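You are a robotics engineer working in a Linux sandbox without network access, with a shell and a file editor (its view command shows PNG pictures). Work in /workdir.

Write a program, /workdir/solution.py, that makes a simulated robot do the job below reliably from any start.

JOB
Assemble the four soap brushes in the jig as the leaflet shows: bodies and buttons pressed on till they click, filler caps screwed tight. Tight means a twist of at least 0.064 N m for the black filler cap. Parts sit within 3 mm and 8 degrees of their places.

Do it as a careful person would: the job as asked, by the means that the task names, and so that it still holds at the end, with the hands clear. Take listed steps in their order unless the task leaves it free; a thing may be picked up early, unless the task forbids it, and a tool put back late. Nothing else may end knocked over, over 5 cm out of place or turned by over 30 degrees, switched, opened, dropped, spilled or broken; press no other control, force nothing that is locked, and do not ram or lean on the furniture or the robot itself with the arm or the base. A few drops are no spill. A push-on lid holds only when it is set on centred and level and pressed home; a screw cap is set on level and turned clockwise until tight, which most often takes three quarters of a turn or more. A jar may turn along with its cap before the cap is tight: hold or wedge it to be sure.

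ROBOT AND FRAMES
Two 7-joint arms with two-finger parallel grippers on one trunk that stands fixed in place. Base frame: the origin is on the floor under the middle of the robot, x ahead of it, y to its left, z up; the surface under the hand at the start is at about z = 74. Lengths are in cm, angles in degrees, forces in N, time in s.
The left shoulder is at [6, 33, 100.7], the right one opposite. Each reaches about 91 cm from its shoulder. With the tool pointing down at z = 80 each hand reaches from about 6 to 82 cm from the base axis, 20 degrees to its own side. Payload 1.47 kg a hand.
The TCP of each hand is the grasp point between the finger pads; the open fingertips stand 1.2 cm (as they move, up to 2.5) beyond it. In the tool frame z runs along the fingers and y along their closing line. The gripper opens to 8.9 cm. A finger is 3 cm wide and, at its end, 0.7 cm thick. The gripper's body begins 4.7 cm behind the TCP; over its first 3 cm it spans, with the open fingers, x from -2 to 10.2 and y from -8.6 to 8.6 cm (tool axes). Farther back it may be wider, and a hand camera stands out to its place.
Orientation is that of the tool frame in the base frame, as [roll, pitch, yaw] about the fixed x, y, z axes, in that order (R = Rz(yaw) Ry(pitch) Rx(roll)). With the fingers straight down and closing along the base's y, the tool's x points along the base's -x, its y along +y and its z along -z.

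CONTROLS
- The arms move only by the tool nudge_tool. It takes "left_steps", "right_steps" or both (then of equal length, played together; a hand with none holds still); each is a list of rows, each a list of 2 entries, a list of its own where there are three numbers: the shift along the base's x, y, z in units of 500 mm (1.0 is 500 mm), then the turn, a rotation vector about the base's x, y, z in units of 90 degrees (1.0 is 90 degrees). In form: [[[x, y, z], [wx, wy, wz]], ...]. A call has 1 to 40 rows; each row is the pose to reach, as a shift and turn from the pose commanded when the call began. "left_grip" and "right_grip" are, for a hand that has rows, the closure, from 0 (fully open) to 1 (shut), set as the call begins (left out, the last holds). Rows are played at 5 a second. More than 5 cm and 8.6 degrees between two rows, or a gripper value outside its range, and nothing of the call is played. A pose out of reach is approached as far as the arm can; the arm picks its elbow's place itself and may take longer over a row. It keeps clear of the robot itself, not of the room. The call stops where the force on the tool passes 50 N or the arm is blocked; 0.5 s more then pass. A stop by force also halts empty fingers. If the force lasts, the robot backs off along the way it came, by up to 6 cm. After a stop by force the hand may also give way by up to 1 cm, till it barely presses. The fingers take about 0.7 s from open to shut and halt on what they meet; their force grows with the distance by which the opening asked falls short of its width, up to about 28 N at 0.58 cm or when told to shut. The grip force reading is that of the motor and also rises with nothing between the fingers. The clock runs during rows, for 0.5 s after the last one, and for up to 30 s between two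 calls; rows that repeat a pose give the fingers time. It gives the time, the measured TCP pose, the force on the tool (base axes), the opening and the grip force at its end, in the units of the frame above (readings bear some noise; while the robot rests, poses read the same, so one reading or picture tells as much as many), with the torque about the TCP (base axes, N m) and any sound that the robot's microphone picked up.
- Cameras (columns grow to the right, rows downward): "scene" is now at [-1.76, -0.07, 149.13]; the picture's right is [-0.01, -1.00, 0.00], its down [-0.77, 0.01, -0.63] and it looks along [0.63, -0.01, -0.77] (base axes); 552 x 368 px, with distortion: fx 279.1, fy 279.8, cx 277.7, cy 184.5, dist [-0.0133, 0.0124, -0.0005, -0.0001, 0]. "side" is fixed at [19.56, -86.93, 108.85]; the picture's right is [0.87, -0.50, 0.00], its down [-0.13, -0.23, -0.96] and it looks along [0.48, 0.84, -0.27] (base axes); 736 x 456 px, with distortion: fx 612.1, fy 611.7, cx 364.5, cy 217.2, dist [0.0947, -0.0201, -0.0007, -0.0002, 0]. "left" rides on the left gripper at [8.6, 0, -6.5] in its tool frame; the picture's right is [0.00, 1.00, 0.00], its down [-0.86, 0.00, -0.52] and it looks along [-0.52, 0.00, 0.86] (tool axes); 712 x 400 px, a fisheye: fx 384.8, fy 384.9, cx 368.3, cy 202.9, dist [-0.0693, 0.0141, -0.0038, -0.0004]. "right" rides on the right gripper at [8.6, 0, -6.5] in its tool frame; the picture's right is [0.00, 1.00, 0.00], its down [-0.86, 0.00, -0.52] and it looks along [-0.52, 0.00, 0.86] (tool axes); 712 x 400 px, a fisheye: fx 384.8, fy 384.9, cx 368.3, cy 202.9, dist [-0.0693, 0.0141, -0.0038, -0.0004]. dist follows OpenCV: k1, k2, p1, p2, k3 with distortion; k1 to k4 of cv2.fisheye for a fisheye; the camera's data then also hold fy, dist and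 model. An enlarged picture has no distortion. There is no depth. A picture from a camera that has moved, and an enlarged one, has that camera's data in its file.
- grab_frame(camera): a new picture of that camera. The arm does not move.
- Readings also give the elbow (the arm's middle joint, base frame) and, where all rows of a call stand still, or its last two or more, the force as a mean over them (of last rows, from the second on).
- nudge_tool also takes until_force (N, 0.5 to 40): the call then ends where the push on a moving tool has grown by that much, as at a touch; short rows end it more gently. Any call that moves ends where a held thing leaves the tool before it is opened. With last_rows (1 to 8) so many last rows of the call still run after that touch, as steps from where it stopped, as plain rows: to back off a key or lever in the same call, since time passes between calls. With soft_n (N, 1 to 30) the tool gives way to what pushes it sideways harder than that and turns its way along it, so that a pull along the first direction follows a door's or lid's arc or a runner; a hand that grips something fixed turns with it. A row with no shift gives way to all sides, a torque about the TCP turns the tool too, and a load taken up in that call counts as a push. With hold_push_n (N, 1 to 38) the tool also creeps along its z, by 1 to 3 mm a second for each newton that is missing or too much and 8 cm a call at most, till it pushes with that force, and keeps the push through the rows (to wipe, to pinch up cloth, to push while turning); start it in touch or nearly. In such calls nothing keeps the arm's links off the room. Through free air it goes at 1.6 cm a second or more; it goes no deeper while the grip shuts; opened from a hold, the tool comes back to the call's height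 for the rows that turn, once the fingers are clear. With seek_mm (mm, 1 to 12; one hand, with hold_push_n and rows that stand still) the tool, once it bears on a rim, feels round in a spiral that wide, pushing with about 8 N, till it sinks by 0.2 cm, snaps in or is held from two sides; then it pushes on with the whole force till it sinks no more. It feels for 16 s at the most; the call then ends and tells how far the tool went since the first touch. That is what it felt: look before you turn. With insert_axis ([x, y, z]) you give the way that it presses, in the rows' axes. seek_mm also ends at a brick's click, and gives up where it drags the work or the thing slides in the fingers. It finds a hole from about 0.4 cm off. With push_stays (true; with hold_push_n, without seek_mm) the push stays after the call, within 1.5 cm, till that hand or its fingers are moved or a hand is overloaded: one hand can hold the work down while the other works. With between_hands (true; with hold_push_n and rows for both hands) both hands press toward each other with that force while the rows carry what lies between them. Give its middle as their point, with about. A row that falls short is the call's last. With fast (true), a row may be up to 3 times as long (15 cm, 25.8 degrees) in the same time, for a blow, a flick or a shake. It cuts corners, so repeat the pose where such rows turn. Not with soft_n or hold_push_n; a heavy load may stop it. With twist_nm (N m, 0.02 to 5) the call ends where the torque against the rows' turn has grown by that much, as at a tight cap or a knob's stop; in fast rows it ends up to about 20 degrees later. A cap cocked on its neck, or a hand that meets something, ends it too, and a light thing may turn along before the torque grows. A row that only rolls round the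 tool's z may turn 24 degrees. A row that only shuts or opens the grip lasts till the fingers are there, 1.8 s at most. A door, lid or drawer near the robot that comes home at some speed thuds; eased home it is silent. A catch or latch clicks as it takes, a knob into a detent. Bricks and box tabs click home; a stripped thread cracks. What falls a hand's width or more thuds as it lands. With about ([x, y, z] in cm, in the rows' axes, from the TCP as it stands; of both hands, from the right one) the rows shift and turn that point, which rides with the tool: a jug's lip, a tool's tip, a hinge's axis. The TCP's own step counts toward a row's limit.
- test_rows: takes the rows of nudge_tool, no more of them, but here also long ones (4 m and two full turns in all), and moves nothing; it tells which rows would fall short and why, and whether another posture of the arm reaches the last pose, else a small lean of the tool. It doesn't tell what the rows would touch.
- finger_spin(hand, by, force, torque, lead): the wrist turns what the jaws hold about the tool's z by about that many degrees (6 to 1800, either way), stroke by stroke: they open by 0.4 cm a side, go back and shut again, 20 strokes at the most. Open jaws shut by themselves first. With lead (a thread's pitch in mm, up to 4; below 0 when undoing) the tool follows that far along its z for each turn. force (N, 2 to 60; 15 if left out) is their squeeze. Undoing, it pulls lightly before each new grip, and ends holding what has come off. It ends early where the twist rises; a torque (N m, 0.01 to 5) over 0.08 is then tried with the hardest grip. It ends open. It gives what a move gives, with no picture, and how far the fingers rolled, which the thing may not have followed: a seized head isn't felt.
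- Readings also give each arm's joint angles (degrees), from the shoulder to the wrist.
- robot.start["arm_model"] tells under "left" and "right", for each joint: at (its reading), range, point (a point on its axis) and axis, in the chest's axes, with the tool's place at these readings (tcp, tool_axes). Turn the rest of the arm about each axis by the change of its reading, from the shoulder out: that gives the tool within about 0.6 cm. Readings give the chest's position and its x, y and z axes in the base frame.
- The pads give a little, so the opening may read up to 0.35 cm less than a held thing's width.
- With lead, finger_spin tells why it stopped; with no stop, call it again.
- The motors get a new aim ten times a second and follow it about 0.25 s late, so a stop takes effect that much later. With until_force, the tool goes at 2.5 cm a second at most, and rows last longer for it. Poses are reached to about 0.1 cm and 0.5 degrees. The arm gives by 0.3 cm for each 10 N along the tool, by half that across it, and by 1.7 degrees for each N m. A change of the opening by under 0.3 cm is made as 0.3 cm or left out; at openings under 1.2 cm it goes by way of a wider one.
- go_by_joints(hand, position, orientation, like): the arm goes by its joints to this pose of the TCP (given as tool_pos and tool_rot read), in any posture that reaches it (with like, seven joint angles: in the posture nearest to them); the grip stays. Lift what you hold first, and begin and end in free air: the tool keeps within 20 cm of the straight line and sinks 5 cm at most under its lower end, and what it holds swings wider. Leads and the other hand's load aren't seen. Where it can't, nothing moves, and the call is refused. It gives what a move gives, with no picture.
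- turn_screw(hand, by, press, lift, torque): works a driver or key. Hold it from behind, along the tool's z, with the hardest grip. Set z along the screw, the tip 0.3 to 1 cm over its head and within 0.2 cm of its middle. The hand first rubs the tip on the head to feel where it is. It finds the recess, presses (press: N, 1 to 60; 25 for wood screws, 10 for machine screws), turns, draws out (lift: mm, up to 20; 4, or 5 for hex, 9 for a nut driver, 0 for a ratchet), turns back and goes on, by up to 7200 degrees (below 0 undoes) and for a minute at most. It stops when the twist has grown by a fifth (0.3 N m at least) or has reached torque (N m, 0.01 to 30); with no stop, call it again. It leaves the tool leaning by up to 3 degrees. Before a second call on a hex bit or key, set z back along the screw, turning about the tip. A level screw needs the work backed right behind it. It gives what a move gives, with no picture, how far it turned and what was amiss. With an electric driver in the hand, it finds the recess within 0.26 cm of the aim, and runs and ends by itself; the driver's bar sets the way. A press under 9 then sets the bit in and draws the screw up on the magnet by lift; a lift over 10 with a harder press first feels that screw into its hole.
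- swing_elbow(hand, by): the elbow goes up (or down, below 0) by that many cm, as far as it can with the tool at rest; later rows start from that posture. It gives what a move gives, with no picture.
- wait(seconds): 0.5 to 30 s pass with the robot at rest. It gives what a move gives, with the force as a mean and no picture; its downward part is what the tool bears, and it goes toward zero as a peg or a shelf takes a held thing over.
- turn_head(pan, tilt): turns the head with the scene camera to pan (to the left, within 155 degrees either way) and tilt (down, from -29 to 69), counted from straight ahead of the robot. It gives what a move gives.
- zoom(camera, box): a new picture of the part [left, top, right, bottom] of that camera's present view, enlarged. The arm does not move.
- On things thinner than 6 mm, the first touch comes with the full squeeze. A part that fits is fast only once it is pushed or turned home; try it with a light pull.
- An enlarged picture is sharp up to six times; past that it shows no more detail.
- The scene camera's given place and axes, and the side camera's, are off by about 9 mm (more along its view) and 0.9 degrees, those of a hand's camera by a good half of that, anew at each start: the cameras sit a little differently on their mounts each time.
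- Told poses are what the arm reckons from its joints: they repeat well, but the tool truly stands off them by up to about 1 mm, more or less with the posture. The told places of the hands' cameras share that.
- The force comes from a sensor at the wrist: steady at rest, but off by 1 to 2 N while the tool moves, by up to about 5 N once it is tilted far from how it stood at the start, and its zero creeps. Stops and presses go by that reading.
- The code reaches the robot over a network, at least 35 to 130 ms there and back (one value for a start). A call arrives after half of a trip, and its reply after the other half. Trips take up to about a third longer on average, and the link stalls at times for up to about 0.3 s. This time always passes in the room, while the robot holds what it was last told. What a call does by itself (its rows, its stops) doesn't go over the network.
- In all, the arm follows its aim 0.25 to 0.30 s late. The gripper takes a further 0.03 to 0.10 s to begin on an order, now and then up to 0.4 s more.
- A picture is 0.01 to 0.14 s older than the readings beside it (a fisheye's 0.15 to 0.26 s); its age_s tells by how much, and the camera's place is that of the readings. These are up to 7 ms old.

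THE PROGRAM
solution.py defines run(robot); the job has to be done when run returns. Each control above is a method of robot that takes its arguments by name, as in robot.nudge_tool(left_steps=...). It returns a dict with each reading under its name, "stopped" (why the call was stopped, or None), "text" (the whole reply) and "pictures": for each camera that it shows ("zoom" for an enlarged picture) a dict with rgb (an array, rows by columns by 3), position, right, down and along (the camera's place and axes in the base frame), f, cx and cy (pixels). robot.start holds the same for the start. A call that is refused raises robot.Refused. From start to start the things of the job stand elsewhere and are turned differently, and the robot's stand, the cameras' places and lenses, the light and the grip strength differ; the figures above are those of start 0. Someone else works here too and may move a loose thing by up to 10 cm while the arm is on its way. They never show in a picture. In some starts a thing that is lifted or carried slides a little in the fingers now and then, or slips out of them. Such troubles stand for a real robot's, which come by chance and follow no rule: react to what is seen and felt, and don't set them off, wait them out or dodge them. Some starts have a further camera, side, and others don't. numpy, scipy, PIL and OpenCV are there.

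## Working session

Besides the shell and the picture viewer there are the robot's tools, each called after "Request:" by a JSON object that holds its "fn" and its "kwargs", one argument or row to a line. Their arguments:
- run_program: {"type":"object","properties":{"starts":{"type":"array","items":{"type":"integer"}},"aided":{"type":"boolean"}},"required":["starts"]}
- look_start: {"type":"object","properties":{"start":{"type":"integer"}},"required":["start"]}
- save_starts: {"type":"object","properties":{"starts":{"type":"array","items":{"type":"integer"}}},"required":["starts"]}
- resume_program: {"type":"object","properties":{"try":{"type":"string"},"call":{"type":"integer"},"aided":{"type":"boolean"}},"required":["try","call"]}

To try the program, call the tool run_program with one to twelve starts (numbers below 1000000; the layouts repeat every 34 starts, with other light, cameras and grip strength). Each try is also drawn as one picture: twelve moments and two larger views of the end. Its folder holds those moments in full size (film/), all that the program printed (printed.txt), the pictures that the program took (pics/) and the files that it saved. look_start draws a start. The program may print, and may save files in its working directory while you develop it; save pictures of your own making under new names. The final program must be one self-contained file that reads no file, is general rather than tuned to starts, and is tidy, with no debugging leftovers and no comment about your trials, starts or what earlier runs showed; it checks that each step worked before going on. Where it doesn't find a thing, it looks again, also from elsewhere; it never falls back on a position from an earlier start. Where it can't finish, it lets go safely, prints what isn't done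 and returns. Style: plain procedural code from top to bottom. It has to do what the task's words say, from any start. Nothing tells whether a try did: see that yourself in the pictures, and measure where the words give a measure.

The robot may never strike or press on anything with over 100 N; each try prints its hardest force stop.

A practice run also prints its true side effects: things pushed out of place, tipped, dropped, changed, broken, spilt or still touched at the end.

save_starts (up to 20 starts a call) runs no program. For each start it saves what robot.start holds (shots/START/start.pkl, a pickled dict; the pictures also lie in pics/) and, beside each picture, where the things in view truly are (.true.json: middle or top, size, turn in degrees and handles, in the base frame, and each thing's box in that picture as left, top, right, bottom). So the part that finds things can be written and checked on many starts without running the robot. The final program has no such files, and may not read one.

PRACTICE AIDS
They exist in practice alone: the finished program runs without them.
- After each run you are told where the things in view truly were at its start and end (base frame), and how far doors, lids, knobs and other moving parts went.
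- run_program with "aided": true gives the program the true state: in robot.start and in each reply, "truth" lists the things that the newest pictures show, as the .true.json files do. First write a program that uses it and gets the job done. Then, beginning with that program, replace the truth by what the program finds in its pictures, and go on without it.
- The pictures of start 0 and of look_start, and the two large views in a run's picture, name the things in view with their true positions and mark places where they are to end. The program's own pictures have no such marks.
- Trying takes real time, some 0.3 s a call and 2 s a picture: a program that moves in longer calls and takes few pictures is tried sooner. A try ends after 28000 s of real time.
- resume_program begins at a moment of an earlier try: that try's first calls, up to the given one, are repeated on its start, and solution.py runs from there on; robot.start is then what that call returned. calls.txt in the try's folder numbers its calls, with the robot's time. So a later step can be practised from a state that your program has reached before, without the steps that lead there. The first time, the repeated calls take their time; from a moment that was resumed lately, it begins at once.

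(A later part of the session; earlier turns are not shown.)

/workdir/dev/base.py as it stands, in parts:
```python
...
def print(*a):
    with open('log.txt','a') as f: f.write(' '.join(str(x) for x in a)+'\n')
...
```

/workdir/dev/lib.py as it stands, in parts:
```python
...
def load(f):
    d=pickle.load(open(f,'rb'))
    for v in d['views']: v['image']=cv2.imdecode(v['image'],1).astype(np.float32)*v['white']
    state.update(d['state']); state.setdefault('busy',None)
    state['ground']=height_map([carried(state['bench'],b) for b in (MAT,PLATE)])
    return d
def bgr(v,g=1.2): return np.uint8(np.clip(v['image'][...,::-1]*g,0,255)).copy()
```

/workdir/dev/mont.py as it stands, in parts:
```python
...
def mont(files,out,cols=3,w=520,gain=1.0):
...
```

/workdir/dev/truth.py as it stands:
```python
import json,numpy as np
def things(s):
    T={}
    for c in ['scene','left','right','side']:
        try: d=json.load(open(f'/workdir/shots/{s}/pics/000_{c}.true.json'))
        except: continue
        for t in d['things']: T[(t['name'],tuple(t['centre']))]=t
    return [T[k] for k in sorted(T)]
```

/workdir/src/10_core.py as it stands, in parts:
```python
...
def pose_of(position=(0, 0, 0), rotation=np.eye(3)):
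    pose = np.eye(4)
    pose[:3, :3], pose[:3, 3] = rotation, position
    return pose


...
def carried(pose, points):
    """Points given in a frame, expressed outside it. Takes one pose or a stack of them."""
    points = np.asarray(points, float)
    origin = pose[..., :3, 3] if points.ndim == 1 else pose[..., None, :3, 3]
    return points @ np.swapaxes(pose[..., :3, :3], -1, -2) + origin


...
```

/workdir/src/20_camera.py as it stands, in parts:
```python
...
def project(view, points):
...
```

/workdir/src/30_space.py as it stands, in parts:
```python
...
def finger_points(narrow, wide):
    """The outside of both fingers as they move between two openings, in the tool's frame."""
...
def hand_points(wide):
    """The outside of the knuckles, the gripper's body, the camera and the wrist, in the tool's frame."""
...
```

```bash
cd /workdir && cat src/40_survey.py src/dev_log.py dev/d1.py dev/lib.py dev/log.sh; ls runs; ls runs/011_start0 | head -80
```

```text
# ---------------------------------------------------------------- getting to know the bench

def find_jig():
    """The jig's rough pose as the head sees it. The head turns if the labels are not in view."""
    for pan, tilt in ((None, None), (0, 48), (25, 48), (-25, 48)):
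        if pan is not None:
            command("turn_head", pan=pan, tilt=tilt)
        take("scene")
        view = take("scene", box_corners((40, 85), (-30, 40), (TABLE_Z,)))
        clearness, jig = search_jig(view)
        if clearness > 0.07:
            balance_white("scene", [view], jig)
            return jig
    return None


def calibrate_hand(hand, jig):
    """Looks at the labels from several sides to learn how the hand's camera sits and where the jig is."""
    side = 1 if hand == "right" else -1
    target = carried(jig, [LABEL_X, -3 * side, 0])
    views, labels = [], []
    for yaw, tilt, distance, above in ((0, 35, 27, 15), (-40, 22, 22, 5), (0, 38, 19, -8),
                                       (0, 0, 17, 20), (55, 5, 20, 18), (95, 0, 25, 6)):
        pose = eye_pose(target, heading(jig[:3, 0]) + side * yaw, tilt, distance, above)
        pose = shifted(pose, unit(SHOULDER[hand] - pose[:3, 3]) * max(0, stretch(hand, pose) - 62))
        travel(hand, pose, settle=3)
        views.append(take(hand))
        if len(views) == 1:
            jig = settle_jig(views[0], jig)
            target = carried(jig, [LABEL_X, -3 * side, 0])
        labels.append(find_labels(views[-1], jig, 1.2))
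    if sum(len(found) >= 2 for found in labels) < 4:
        return False
    balance_white(hand, views, jig)
    state["mount_error"][hand], state["jig"][hand], misfit = fit_mount(views, labels, jig, False)
    state["labels"] += labels
    state["log"] = (misfit, [len(found) for found in labels])
    return misfit < 1.0


def settle_jig(view, jig):
    """The jig's pose as a nearer picture has it, if that shows the labels clearly."""
    clearness, nearer = search_jig(view)
    return nearer if clearness > 0.07 else jig


def calibrate_head(rough):
    """Makes the head's camera agree with the hands about where the labels are."""
    view = take("scene", carried(rough, box_corners((-10, 10), (-16, 16), (0,))))
    labels = find_labels(view, rough, 1.5)
    state["mount_error"]["scene"] = fit_mount([view], [labels], state["bench"], True)[0]
    return len(labels) >= 2


def covered(view, frame, corner, cell, shape, blocks):
    """Where the blocks hide a level grid from a camera."""
    mask, eye = np.zeros(shape, np.uint8), carried(inverse(frame), view["pose"][:3, 3])
    for block in blocks:
        rays = carried(inverse(frame), block) - eye
        flat = eye[:2] - rays[:, :2] * eye[2] / rays[:, 2:]
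        cv2.fillConvexPoly(mask, cv2.convexHull(np.int32(np.rint((flat - corner) / cell))[:, ::-1].copy()), 1)
    return mask


def peaks(score, least, apart):
    """Cells where a score tops its surroundings, the best first."""
    score, found = score.copy(), []
    while score.max() > least and len(found) < 8:
        row, column = np.unravel_index(score.argmax(), score.shape)
        found.append((float(score.max()), row, column))
        cv2.circle(score, (int(column), int(row)), apart, 0, -1)
    return found


def spot_parts(view, xs, ys):
    """Loose parts that a picture shows in an area of the bench, with rough poses."""
    cell, bench = 0.1, state["bench"]
    frame = bench @ pose_of([0, 0, -0.5])
    grid = floor_grid(frame, xs, ys, 0, cell)
    image = from_above(view, grid)

    def hidden(blocks, margin):
        mask = covered(view, frame, np.array([xs[0], ys[0]]), cell, grid.shape[:2], blocks)
        return cv2.dilate(mask, np.ones((margin, margin), np.uint8)) > 0

    def sighting(kind, colour, score, row, column, yaw=0.0):
        ray = grid[int(row), int(column)] - view["pose"][:3, 3]
        point = grid[int(row), int(column)]
        for _ in range(2):
            ground = height_at(state["ground"], point)
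            point = view["pose"][:3, 3] + ray * (ground + SEEN_HEIGHT[kind] - view["pose"][2, 3]) / ray[2]
        pose = pose_of([*point[:2], ground], bench[:3, :3] @ turn("z", yaw))
        return {"kind": kind, "colour": colour, "score": score, "placed": False,
                "pose": pose @ pose_of([-MIDDLE[kind][0], 0, 0])}

    done = [block for part in state["parts"] if part["placed"] for block in blocks_of(part)]
    tags = [carried(bench, box_corners((-4.3, -3.1), (y - 1.5, y + 1.5), (0,))) for y in STATION_Y]
    free = ~hidden(done + tags + [carried(bench, block) for block in BINS], 9) & (image.sum(-1) > 0)
    found, coloured = [], np.zeros(free.shape, np.uint8)
    for colour in BRUSH_COLOURS:
        mask = cv2.morphologyEx(np.uint8(colour_mask(image, colour) * free > 0.5), cv2.MORPH_OPEN, np.ones((5, 5)))
        for contour in cv2.findContours(mask, cv2.RETR_EXTERNAL, cv2.CHAIN_APPROX_SIMPLE)[0]:
            (column, row), sides, angle = cv2.minAreaRect(contour)
            area, length = cv2.contourArea(contour) * cell ** 2, max(sides) * cell
            if area > 2.5:
                kind = "body" if length > 9 else "pad"
                yaw = 90 - angle if sides[0] > sides[1] else -angle
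                found.append(sighting(kind, colour, min(area / 10, 1), row, column, yaw))
                cv2.drawContours(coloured, [contour], 0, 1, -1)
    orange = colour_mask(image, "orange") * free
    found += [sighting("button", None, *peak) for peak in peaks(cv2.blur(orange, (17, 17)), 0.4, 19)]

    jig = hidden([carried(bench, block) for block in [PLATE] + FENCES + CRADLES], 7)
    mat = hidden([carried(bench, MAT)], 1) & free & ~jig
    plain = np.where(jig[..., None] | ~free[..., None], np.median(image[mat], axis=0) if mat.any() else 0, image)
    backdrop = cv2.medianBlur(np.uint8(np.clip(plain, 0, 255)), 71).astype(np.float32)
    free &= ~jig & ~hidden([block for part in found for block in blocks_of(part)], 7) & (coloured == 0)
    dark = ramp(image[..., 0] / (backdrop[..., 0] + 1), 0.8, 0.62) * free
    dark *= ramp(image[..., 0] / (image[..., 2] + 6), 1.45, 1.2)
    dark *= 1 - 0.4 * hidden([carried(bench, block) for block in HOLDERS], 1)
    found += [sighting("cap", None, *peak) for peak in peaks(cv2.blur(dark, (19, 19)), 0.5, 19)]
    bright = image.min(-1) / (cv2.dilate(backdrop.min(-1), np.ones((41, 41))) + 1)
    bright = ramp(bright, 1.05, 1.45) * free
    found += [sighting("plunger", None, *peak) for peak in peaks(cv2.blur(bright, (9, 9)), 0.2, 22)]
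    return found


SEEN_HEIGHT = {"pad": 2.0, "body": 1.5, "plunger": 2.0, "button": 0.8, "cap": 0.75}
MIDDLE = {"pad": np.array([0, 0, 1.85]), "body": np.array([5.3, 0, 1.0]), "plunger": np.array([0, 0, 1.2]),
          "button": np.array([0, 0, 0.65]), "cap": np.array([0, 0, 0.7])}


def middle_of(part):
    return carried(part["pose"], MIDDLE[part["kind"]])


def survey():
    """Lists the loose parts anew from the head's pictures."""
    if state["busy"]:
        park(state["busy"])
    found = []
    for ys in ((-56, 4), (-4, 46)):
        xs = (-32, 26)
        view = take("scene", carried(state["bench"], box_corners(xs, ys, (FLOOR_Z, 1))))
        found += spot_parts(view, xs, ys)
    parts = [part for part in state["parts"] if part["placed"]]
    for part in sorted(found, key=lambda part: -part["score"]):
        same = [other for other in parts if (other["kind"], other["colour"]) == (part["kind"], part["colour"])]
        if len(same) < (1 if part["colour"] else 4) and all(
                np.linalg.norm(middle_of(part) - middle_of(other)) > 1.5 for other in same):
            parts.append(part)
    state["parts"] = parts
    state["found"] = found


def prepare(robot):
    """Parks the hands, finds the jig and calibrates the cameras. Returns whether all that worked."""
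    cameras = HANDS + ("scene",)
    state.clear()
    state.update(robot=robot, reply=robot.start, clicked=False, dropped=False, busy=None, parts=[], labels=[], jig={},
                 mount_error={camera: np.eye(4) for camera in cameras},
                 white={camera: np.ones(3, np.float32) for camera in cameras})
    state["aim"] = {hand: tool_pose(hand) for hand in HANDS}
    state["trust"] = {hand: 2 for hand in HANDS}
    state["lens"] = {camera: view_of(camera, robot.start["pictures"][camera]) for camera in cameras}
    for hand in HANDS:
        park(hand)
    rough = find_jig()
    if rough is None:
        return False
    state["bench"] = rough
    for hand in HANDS:
        if not any(calibrate_hand(hand, state["bench"]) for _ in range(2)):
            return False
        state["bench"] = state["jig"][hand]
        log("cal", hand, state["log"], state["mount_error"][hand][:3, 3], rotation_vector(state["mount_error"][hand][:3, :3]), state["jig"][hand][:3, 3], heading(state["jig"][hand][:3, 0]))
    park(state["busy"])
    state["ground"] = height_map([carried(state["bench"], block) for block in (MAT, PLATE)])
    return calibrate_head(rough)


import pickle, time, traceback
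np.set_printoptions(precision=2, suppress=True, linewidth=200)
def log(*a):
    with open('log.txt', 'a') as f:
        f.write('%6.1f ' % state['reply'].get('clock', 0) + ' '.join(('%.2f' % x) if isinstance(x, (float, np.floating)) else str(x) for x in a) + '\n')
def packed(view):
    v = dict(view); w = state['white'][v['camera']]
    v['image'] = cv2.imencode('.png', np.uint8(np.clip(np.rint(v['image'] / w), 0, 255)))[1]; v['white'] = w
    return v
def dump(name, **kw):
    state['n'] = state.get('n', 0) + 1
    kw['views'] = [packed(v) for v in kw.get('views', [])]
    kw['state'] = {k: state[k] for k in ('bench', 'jig', 'parts', 'mount_error', 'white', 'aim') if k in state}
    pickle.dump(kw, open('d%03d_%s.pkl' % (state['n'], name), 'wb'))


def run(robot):
    ok = prepare(robot); log('prepared', ok)
    _sp = spot_parts; V = []
    def sp(view, xs, ys):
        V.append(view); return _sp(view, xs, ys)
    globals()['spot_parts'] = sp
    survey(); dump('survey', views=V, found=state['found'])
    print([(k, sum(p['kind'] == k for p in state['parts'])) for k in BLOCKS])
    for part in sorted(state['parts'], key=lambda p: middle_of(p)[1]):
        P = middle_of(part); hand = nearer_hand(P); views = []
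        r, d = {'pad': (4.5, 18), 'body': (10.5, 26)}.get(part['kind'], (3.2, 17))
        for k in range(2):
            v = look(hand, P, r, d, views)
            if v is not None: views.append(v)
            log(part['kind'], part['colour'], hand, P, part['score'], state['reply']['stopped'], reading(hand, 'joint angles'))
        dump(part['kind'], views=views, part=part)
    for hand in HANDS:
        for k in (0, 3) if hand == 'right' else (1,):
            P = carried(state['bench'], [0, STATION_Y[k], 0.5]); views = []
            for _ in range(2): views.append(look(hand, P, 4.5, 17, views))
            dump('pocket', views=views, station=k)
    if 'side' in robot.start['pictures']:
        for k, (yaw, tilt, w) in enumerate([(-30, 0, 3), (60, 0, 3), (-30, 52, 3)]):
            P = carried(state['bench'], [-16, 5, 9])
            goal = pose_of(P, tool_rotation(yaw if tilt == 0 else 20, tilt))
            log(robot.test_rows(right_steps=rows_for([goal, shifted(goal, [60, 0, 0])], state['aim']['right']))['text'])
            travel('right', goal, width=w, settle=2)
            p = robot.grab_frame(camera='side')['pictures']['side']; p['tool'] = tool_pose('right')
            pickle.dump(p, open(f'side{k}.pkl', 'wb'))
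import sys,glob,os,pickle,time; sys.path.insert(0,'/workdir/dev')
from mont import mont
from truth import things
for _f in sorted(glob.glob('/workdir/src/[0-9]*.py')): exec(compile(open(_f).read(),_f,'exec'))
np.set_printoptions(precision=2, suppress=True, linewidth=200)
def log(*a): pass
def load(f):
    d=pickle.load(open(f,'rb'))
    for v in d['views']: v['image']=cv2.imdecode(v['image'],1).astype(np.float32)*v['white']
    state.update(d['state']); state.setdefault('busy',None)
    state['ground']=height_map([carried(state['bench'],b) for b in (MAT,PLATE)])
    return d
def bgr(v,g=1.2): return np.uint8(np.clip(v['image'][...,::-1]*g,0,255)).copy()
#!/bin/bash
d=${1:-$(ls -d /workdir/runs/* | tail -1)}; echo $d
grep -v "   err" $d/log.txt | sed -e 's/ j=\[[^]]*\]//; s/stop=None \[\]//; s/stop=stopped.*\["/["/; s/; the commanded pose now.*got//' | cut -c1-330
002_start0
003_start0
005_start0
006_start0
007_start0
008_start0
009_start1
009_start18
009_start2
009_start3
009_start4
009_start8
010_start0
011_start0
011_start3
calls.txt
d001_survey.pkl
d002_button.pkl
d003_cap.pkl
d004_pad.pkl
d005_plunger.pkl
d006_plunger.pkl
d007_pad.pkl
d008_cap.pkl
d009_button.pkl
d010_pad.pkl
d011_cap.pkl
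d012_button.pkl
d013_button.pkl
d014_cap.pkl
d015_pad.pkl
d016_plunger.pkl
d017_plunger.pkl
d018_body.pkl
d019_body.pkl
d020_body.pkl
d021_body.pkl
d022_pocket.pkl
d023_pocket.pkl
d024_pocket.pkl
film
film.png
log.txt
pics
printed.txt
side0.pkl
side1.pkl
side2.pkl
solution.py
```

View /workdir/start0/pics/000_scene.png

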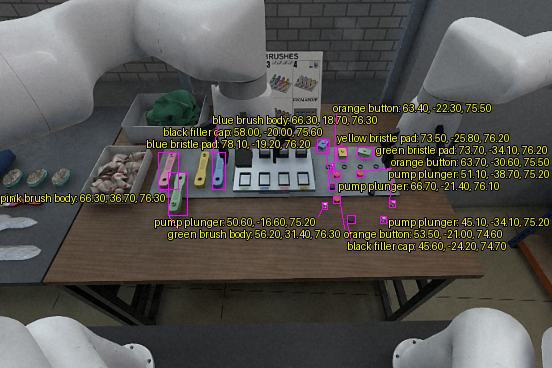

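```bash
cd /workdir && cat dev/mont.py dev/truth.py; ls v | head -80; ls shots; python -c "
import json
d=json.load(open('shots/0/pics/000_scene.true.json')) if __import__('os').path.exists('shots/0/pics/000_scene.true.json') else None
print(str(d)[:3000])"; nproc; free -g
```

```text
import sys,cv2,numpy as np,os
def mont(files,out,cols=3,w=520,gain=1.0):
    ims=[]
    for f in files:
        im=cv2.imread(f) if isinstance(f,str) else f
        if im is None: continue
        im=np.clip(im.astype(float)*gain,0,255).astype(np.uint8)
        im=cv2.resize(im,(w,int(round(w*im.shape[0]/im.shape[1]))),interpolation=cv2.INTER_AREA)
        if isinstance(f,str): cv2.putText(im,os.path.basename(f)[:-4],(4,16),0,0.55,(0,255,255),1)
        ims.append(im)
    rows=[]
    for i in range(0,len(ims),cols):
        r=ims[i:i+cols]; h=max(a.shape[0] for a in r)
        r=[np.pad(a,((0,h-a.shape[0]),(0,0),(0,0))) for a in r]+[np.zeros((h,w,3),np.uint8)]*(cols-len(r))
        rows.append(np.hstack(r))
    cv2.imwrite(out,np.vstack(rows))
if __name__=='__main__':
    d,out,cols,w=sys.argv[1:5]
    mont([os.path.join(d,n if n.endswith('.png') else n+'.png') for n in sys.argv[5:]],'/workdir/v/'+out+'.png',int(cols),int(w),float(os.environ.get('GAIN',1)))
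import json,numpy as np
def things(s):
    T={}
    for c in ['scene','left','right','side']:
        try: d=json.load(open(f'/workdir/shots/{s}/pics/000_{c}.true.json'))
        except: continue
        for t in d['things']: T[(t['name'],tuple(t['centre']))]=t
    return [T[k] for k in sorted(T)]
a.png
all_left.png
all_right.png
all_scene.png
all_side.png
b.png
0
1
10
11
12
13
14
15
16
17
18
19
2
20
21
22
23
3
4
5
6
7
8
9
{'time_s': 0.0, 'things': [{'name': 'green bristle pad', 'centre': [73.7, -34.1, 76.2], 'size': [3.0, 4.6, 2.6], 'yaw': -24.0, 'tilt': 0, 'foot_top_z': [74.9, 77.5], 'box': [357, 147, 372, 158]}, {'name': 'pump plunger', 'centre': [50.6, -16.6, 75.2], 'size': [1.2, 1.2, 2.4], 'yaw': 159.0, 'tilt': 0, 'foot_top_z': [74.0, 76.4], 'box': [322, 202, 327, 209]}, {'name': 'blue bristle pad', 'centre': [78.1, -19.2, 76.2], 'size': [3.0, 4.6, 2.6], 'yaw': 55.0, 'tilt': 0, 'foot_top_z': [74.9, 77.5], 'box': [317, 139, 329, 152]}, {'name': 'pump plunger', 'centre': [45.1, -34.1, 75.2], 'size': [1.2, 1.2, 2.4], 'yaw': 147.0, 'tilt': 0, 'foot_top_z': [74.0, 76.4], 'box': [380, 216, 386, 223]}, {'name': 'pink bristle pad', 'centre': [77.1, -44.0, 75.8], 'size': [3.0, 4.6, 2.6], 'yaw': -80.0, 'tilt': 24, 'foot_top_z': [74.0, 77.6]}, {'name': 'pump plunger', 'centre': [66.7, -21.4, 76.1], 'size': [1.2, 1.2, 2.4], 'yaw': -47.0, 'tilt': 0, 'foot_top_z': [74.9, 77.3], 'box': [330, 163, 334, 170]}, {'name': 'yellow bristle pad', 'centre': [73.5, -25.8, 76.2], 'size': [3.0, 4.6, 2.6], 'yaw': -90.0, 'tilt': 0, 'foot_top_z': [74.9, 77.5], 'box': [337, 147, 347, 160]}, {'name': 'pump plunger', 'centre': [51.1, -38.7, 75.2], 'size': [1.2, 1.2, 2.4], 'yaw': 87.0, 'tilt': 0, 'foot_top_z': [74.0, 76.4], 'box': [389, 200, 395, 207]}, {'name': 'green brush body', 'centre': [56.2,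 31.4, 76.3], 'size': [3.4, 16.1, 2.8], 'yaw': 92.0, 'tilt': 0, 'foot_top_z': [74.9, 77.7], 'box': [168, 172, 187, 215]}, {'name': 'orange button', 'centre': [53.5, -21.0, 74.6], 'size': [2.2, 2.2, 1.3], 'yaw': -102.0, 'tilt': 0, 'foot_top_z': [74.0, 75.3], 'box': [333, 196, 340, 203]}, {'name': 'black filler cap', 'centre': [58.0, -20.0, 75.6], 'size': [2.2, 2.2, 1.4], 'yaw': -90.0, 'tilt': 0, 'foot_top_z': [74.9, 76.3], 'box': [329, 183, 335, 190]}, {'name': 'blue brush body', 'centre': [66.3, 18.7, 76.3], 'size': [3.4, 16.1, 2.8], 'yaw': -90.0, 'tilt': 0, 'foot_top_z': [74.9, 77.7], 'box': [212, 152, 225, 189]}, {'name': 'orange button', 'centre': [63.7, -30.6, 75.5], 'size': [2.2, 2.2, 1.3], 'yaw': -78.0, 'tilt': 0, 'foot_top_z': [74.9, 76.2], 'box': [356, 171, 364, 177]}, {'name': 'black filler cap', 'centre': [45.6, -24.2, 74.7], 'size': [2.2, 2.2, 1.4], 'yaw': -16.0, 'tilt': 0, 'foot_top_z': [74.0, 75.4], 'box': [347, 215, 355, 223]}, {'name': 'pink brush body', 'centre': [66.3, 36.7, 76.3], 'size': [3.4, 16.1, 2.8], 'yaw': -90.0, 'tilt': 0, 'foot_top_z': [74.9, 77.7], 'box': [158, 152, 178, 189]}, {'name': 'orange button', 'centre': [63.4, -22.3, 75.5], 'size': [2.2, 2.2, 1.3], 'yaw': 5.0, 'tilt': 0, 'foot_top_z': [74.9, 76.2], 'box': [333, 171, 340, 178]}]}
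2
               total        used        free      shared  buff/cache   available
Mem:               3           0           3           0           0           3
Swap:              0           0           0
```

```bash
cd /workdir && cat > dev/show.py <<'EOF'
from lib import *
d,out=sys.argv[1:3]; ims=[]
for n in sys.argv[5:]:
    for f in sorted(glob.glob(f'{d}/d*{n}*.pkl')):
        D=load(f)
        for v in D['views']:
            im=bgr(v); cv2.putText(im,os.path.basename(f)[:-4],(5,30),0,1,(0,255,255),2); ims.append(im)
mont(ims,f'/workdir/v/{out}.png',int(sys.argv[3]),int(sys.argv[4]))
EOF
python dev/show.py runs/011_start0 a 4 400 _pad _plunger; python dev/show.py runs/011_start0 b 4 400 _cap _button
```

```text
(no output)
```

View /workdir/v/a.png

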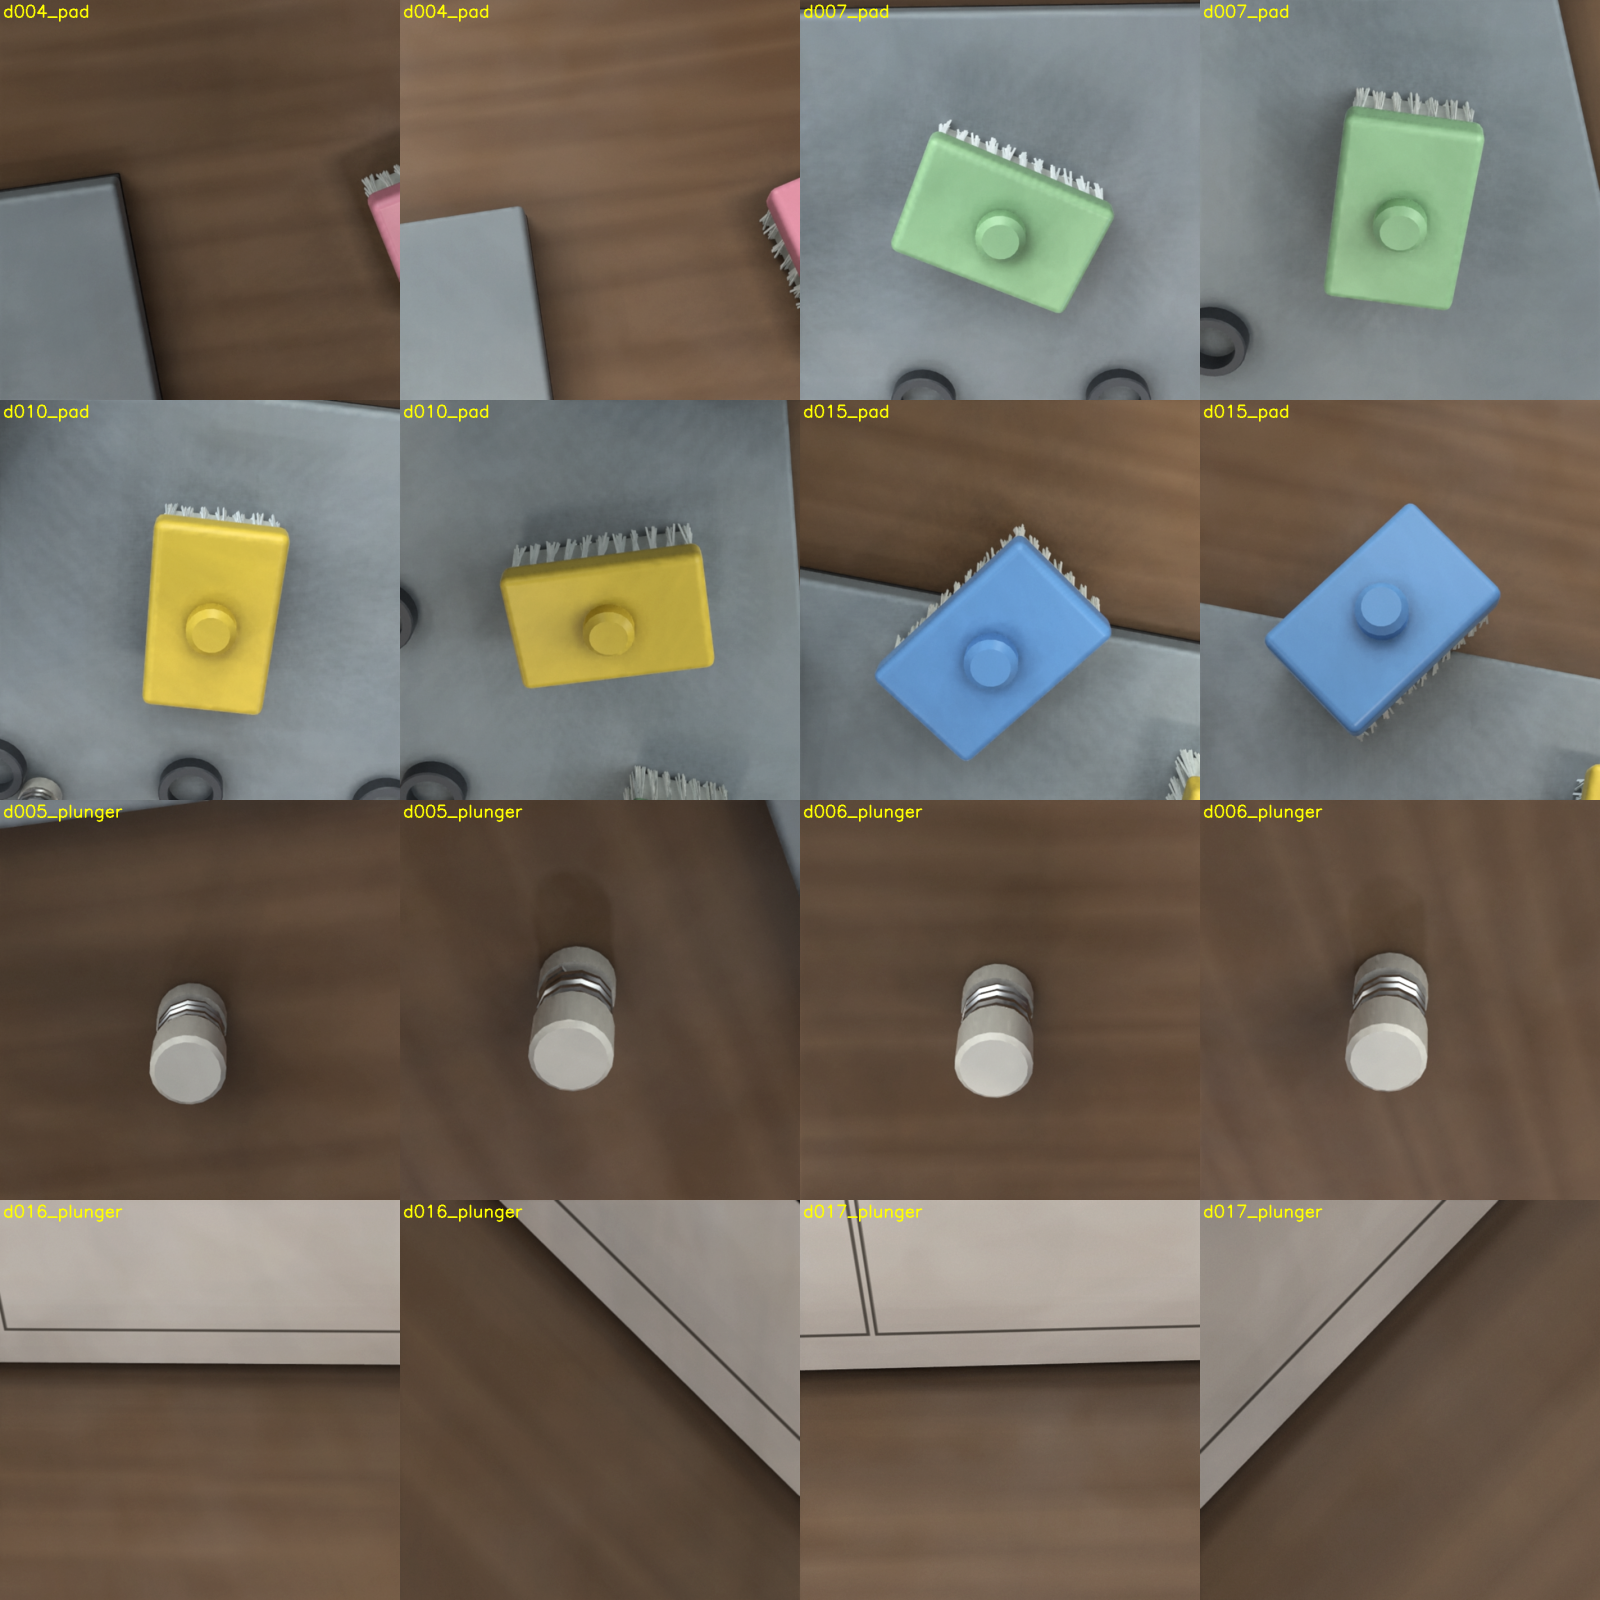

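View /workdir/v/b.png

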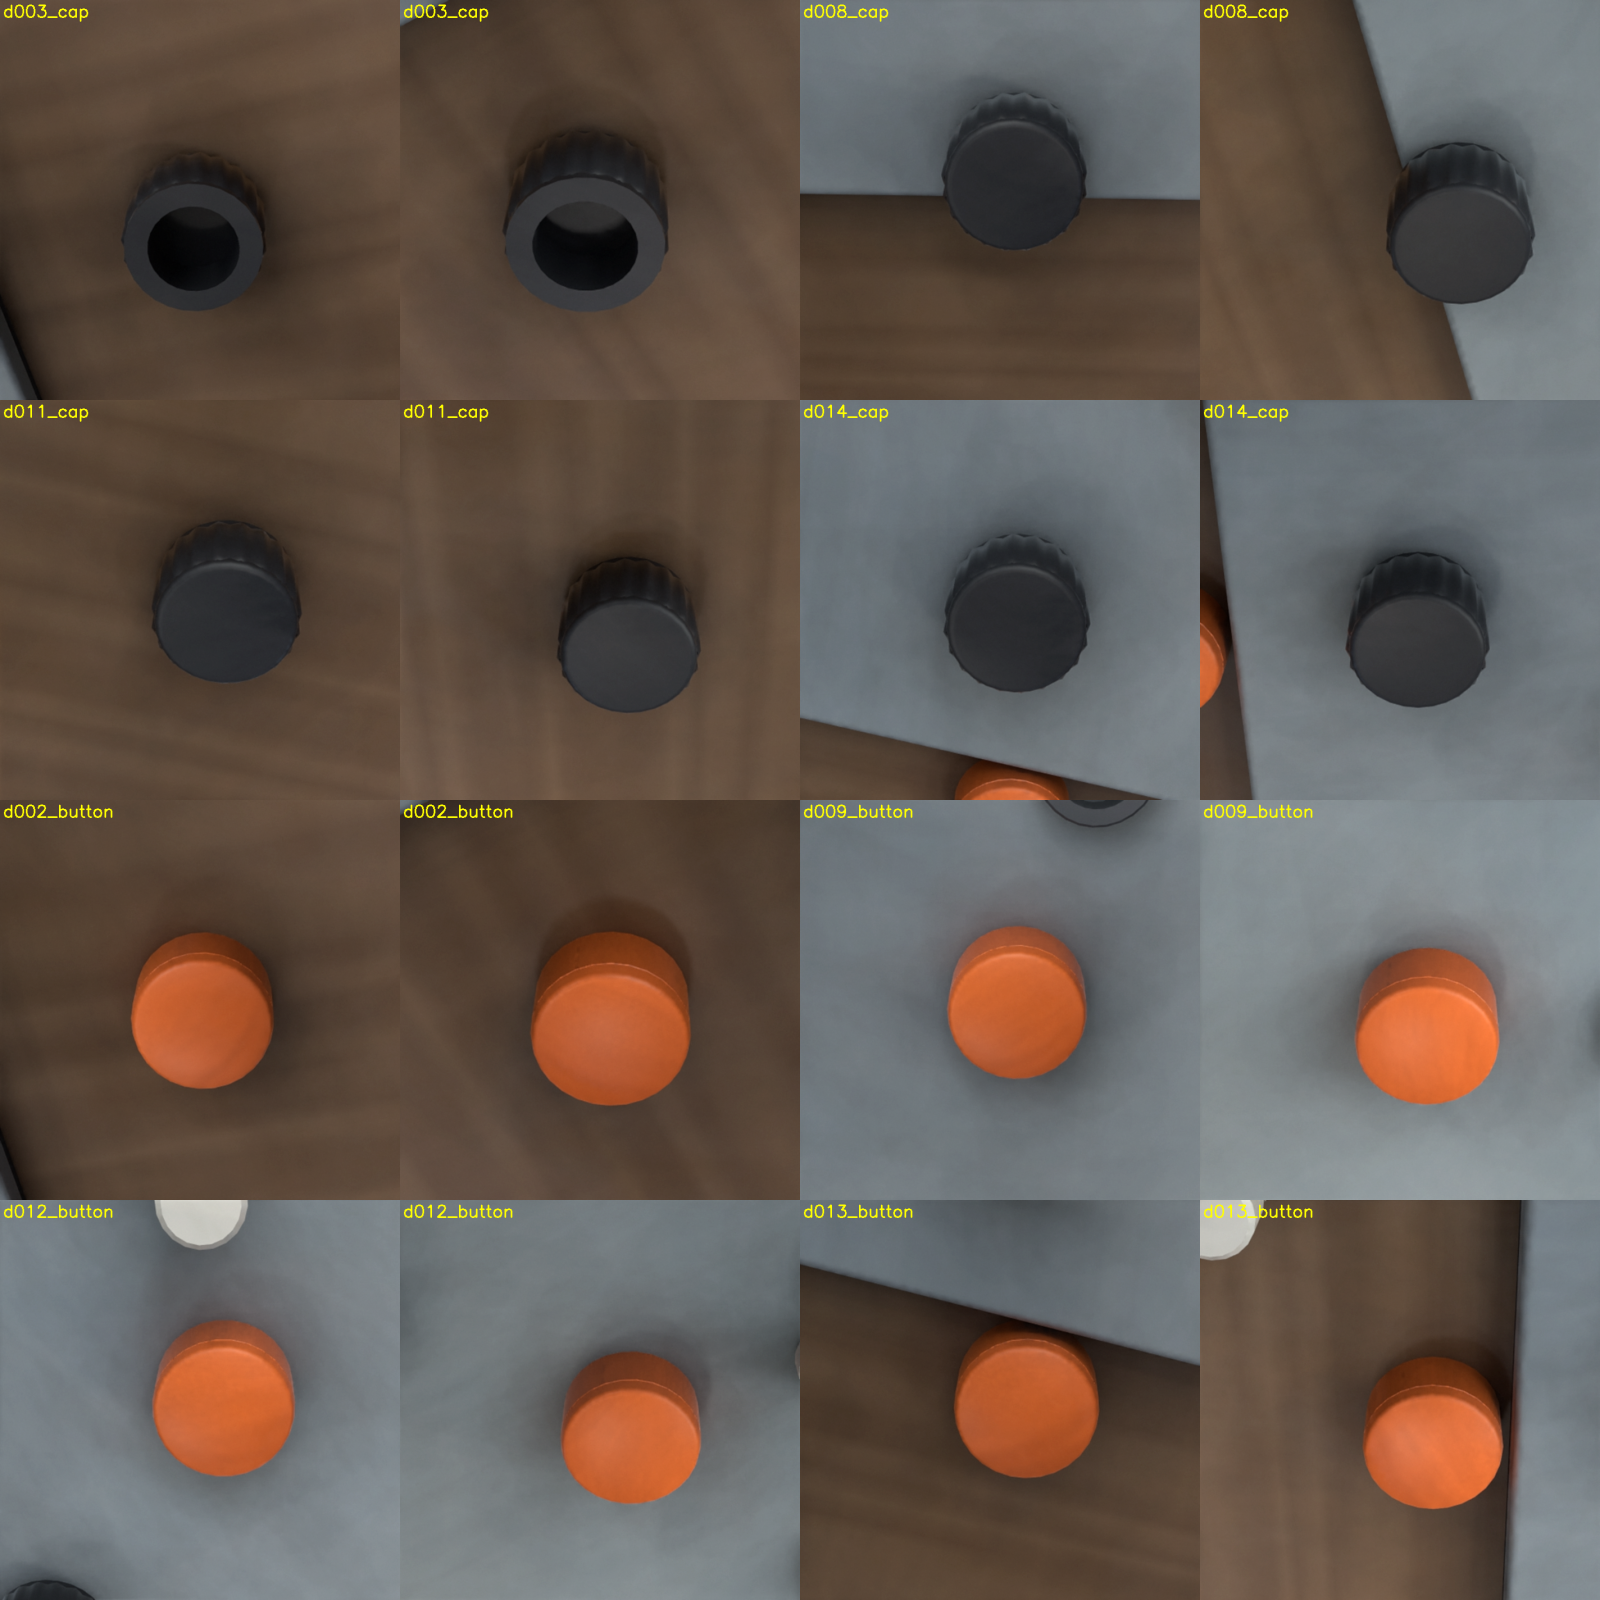

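```bash
cd /workdir && python dev/show.py runs/011_start0 a 4 450 _body _pocket; python - <<'EOF'
import pickle,cv2,numpy as np,sys
sys.path.insert(0,'dev')
from lib import *
ims=[]
for k in range(3):
    p=pickle.load(open(f'runs/011_start0/side{k}.pkl','rb'))
    im=p['rgb'][...,::-1].copy()
    R=np.array([p['right'],p['down'],p['along']]).T
    v={'pose':pose_of(p['position'],R),'focal':np.array([p['f'],p.get('fy',p['f'])]),'middle':np.array([p['cx'],p['cy']]),'model':p.get('model'),'dist':p.get('dist')}
    c=project(v,carried(p['tool'],[0,0,-10.]))
    s=4
    M=np.float32([[s,0,400-s*c[0]],[0,s,450-s*c[1]]])
    big=cv2.warpAffine(im,M,(800,900),flags=cv2.INTER_CUBIC)
    for P in np.vstack([finger_points(3,3),hand_points(3)]):
        q=project(v,carried(p['tool'],P)); q=M[:,:2]@q+M[:,2]
        cv2.circle(big,(int(q[0]),int(q[1])),2,(0,0,255),-1)
    for x in (-4,-6,-8,-10):
        for z in (-6,-8,-10,-12,-14,-16):
            q=project(v,carried(p['tool'],[x,0,z])); q=M[:,:2]@q+M[:,2]
            cv2.circle(big,(int(q[0]),int(q[1])),2,(0,255,0),-1)
    ims.append(big)
mont(ims,'v/b.png',3,600)
EOF
```

```text
(no output)
```

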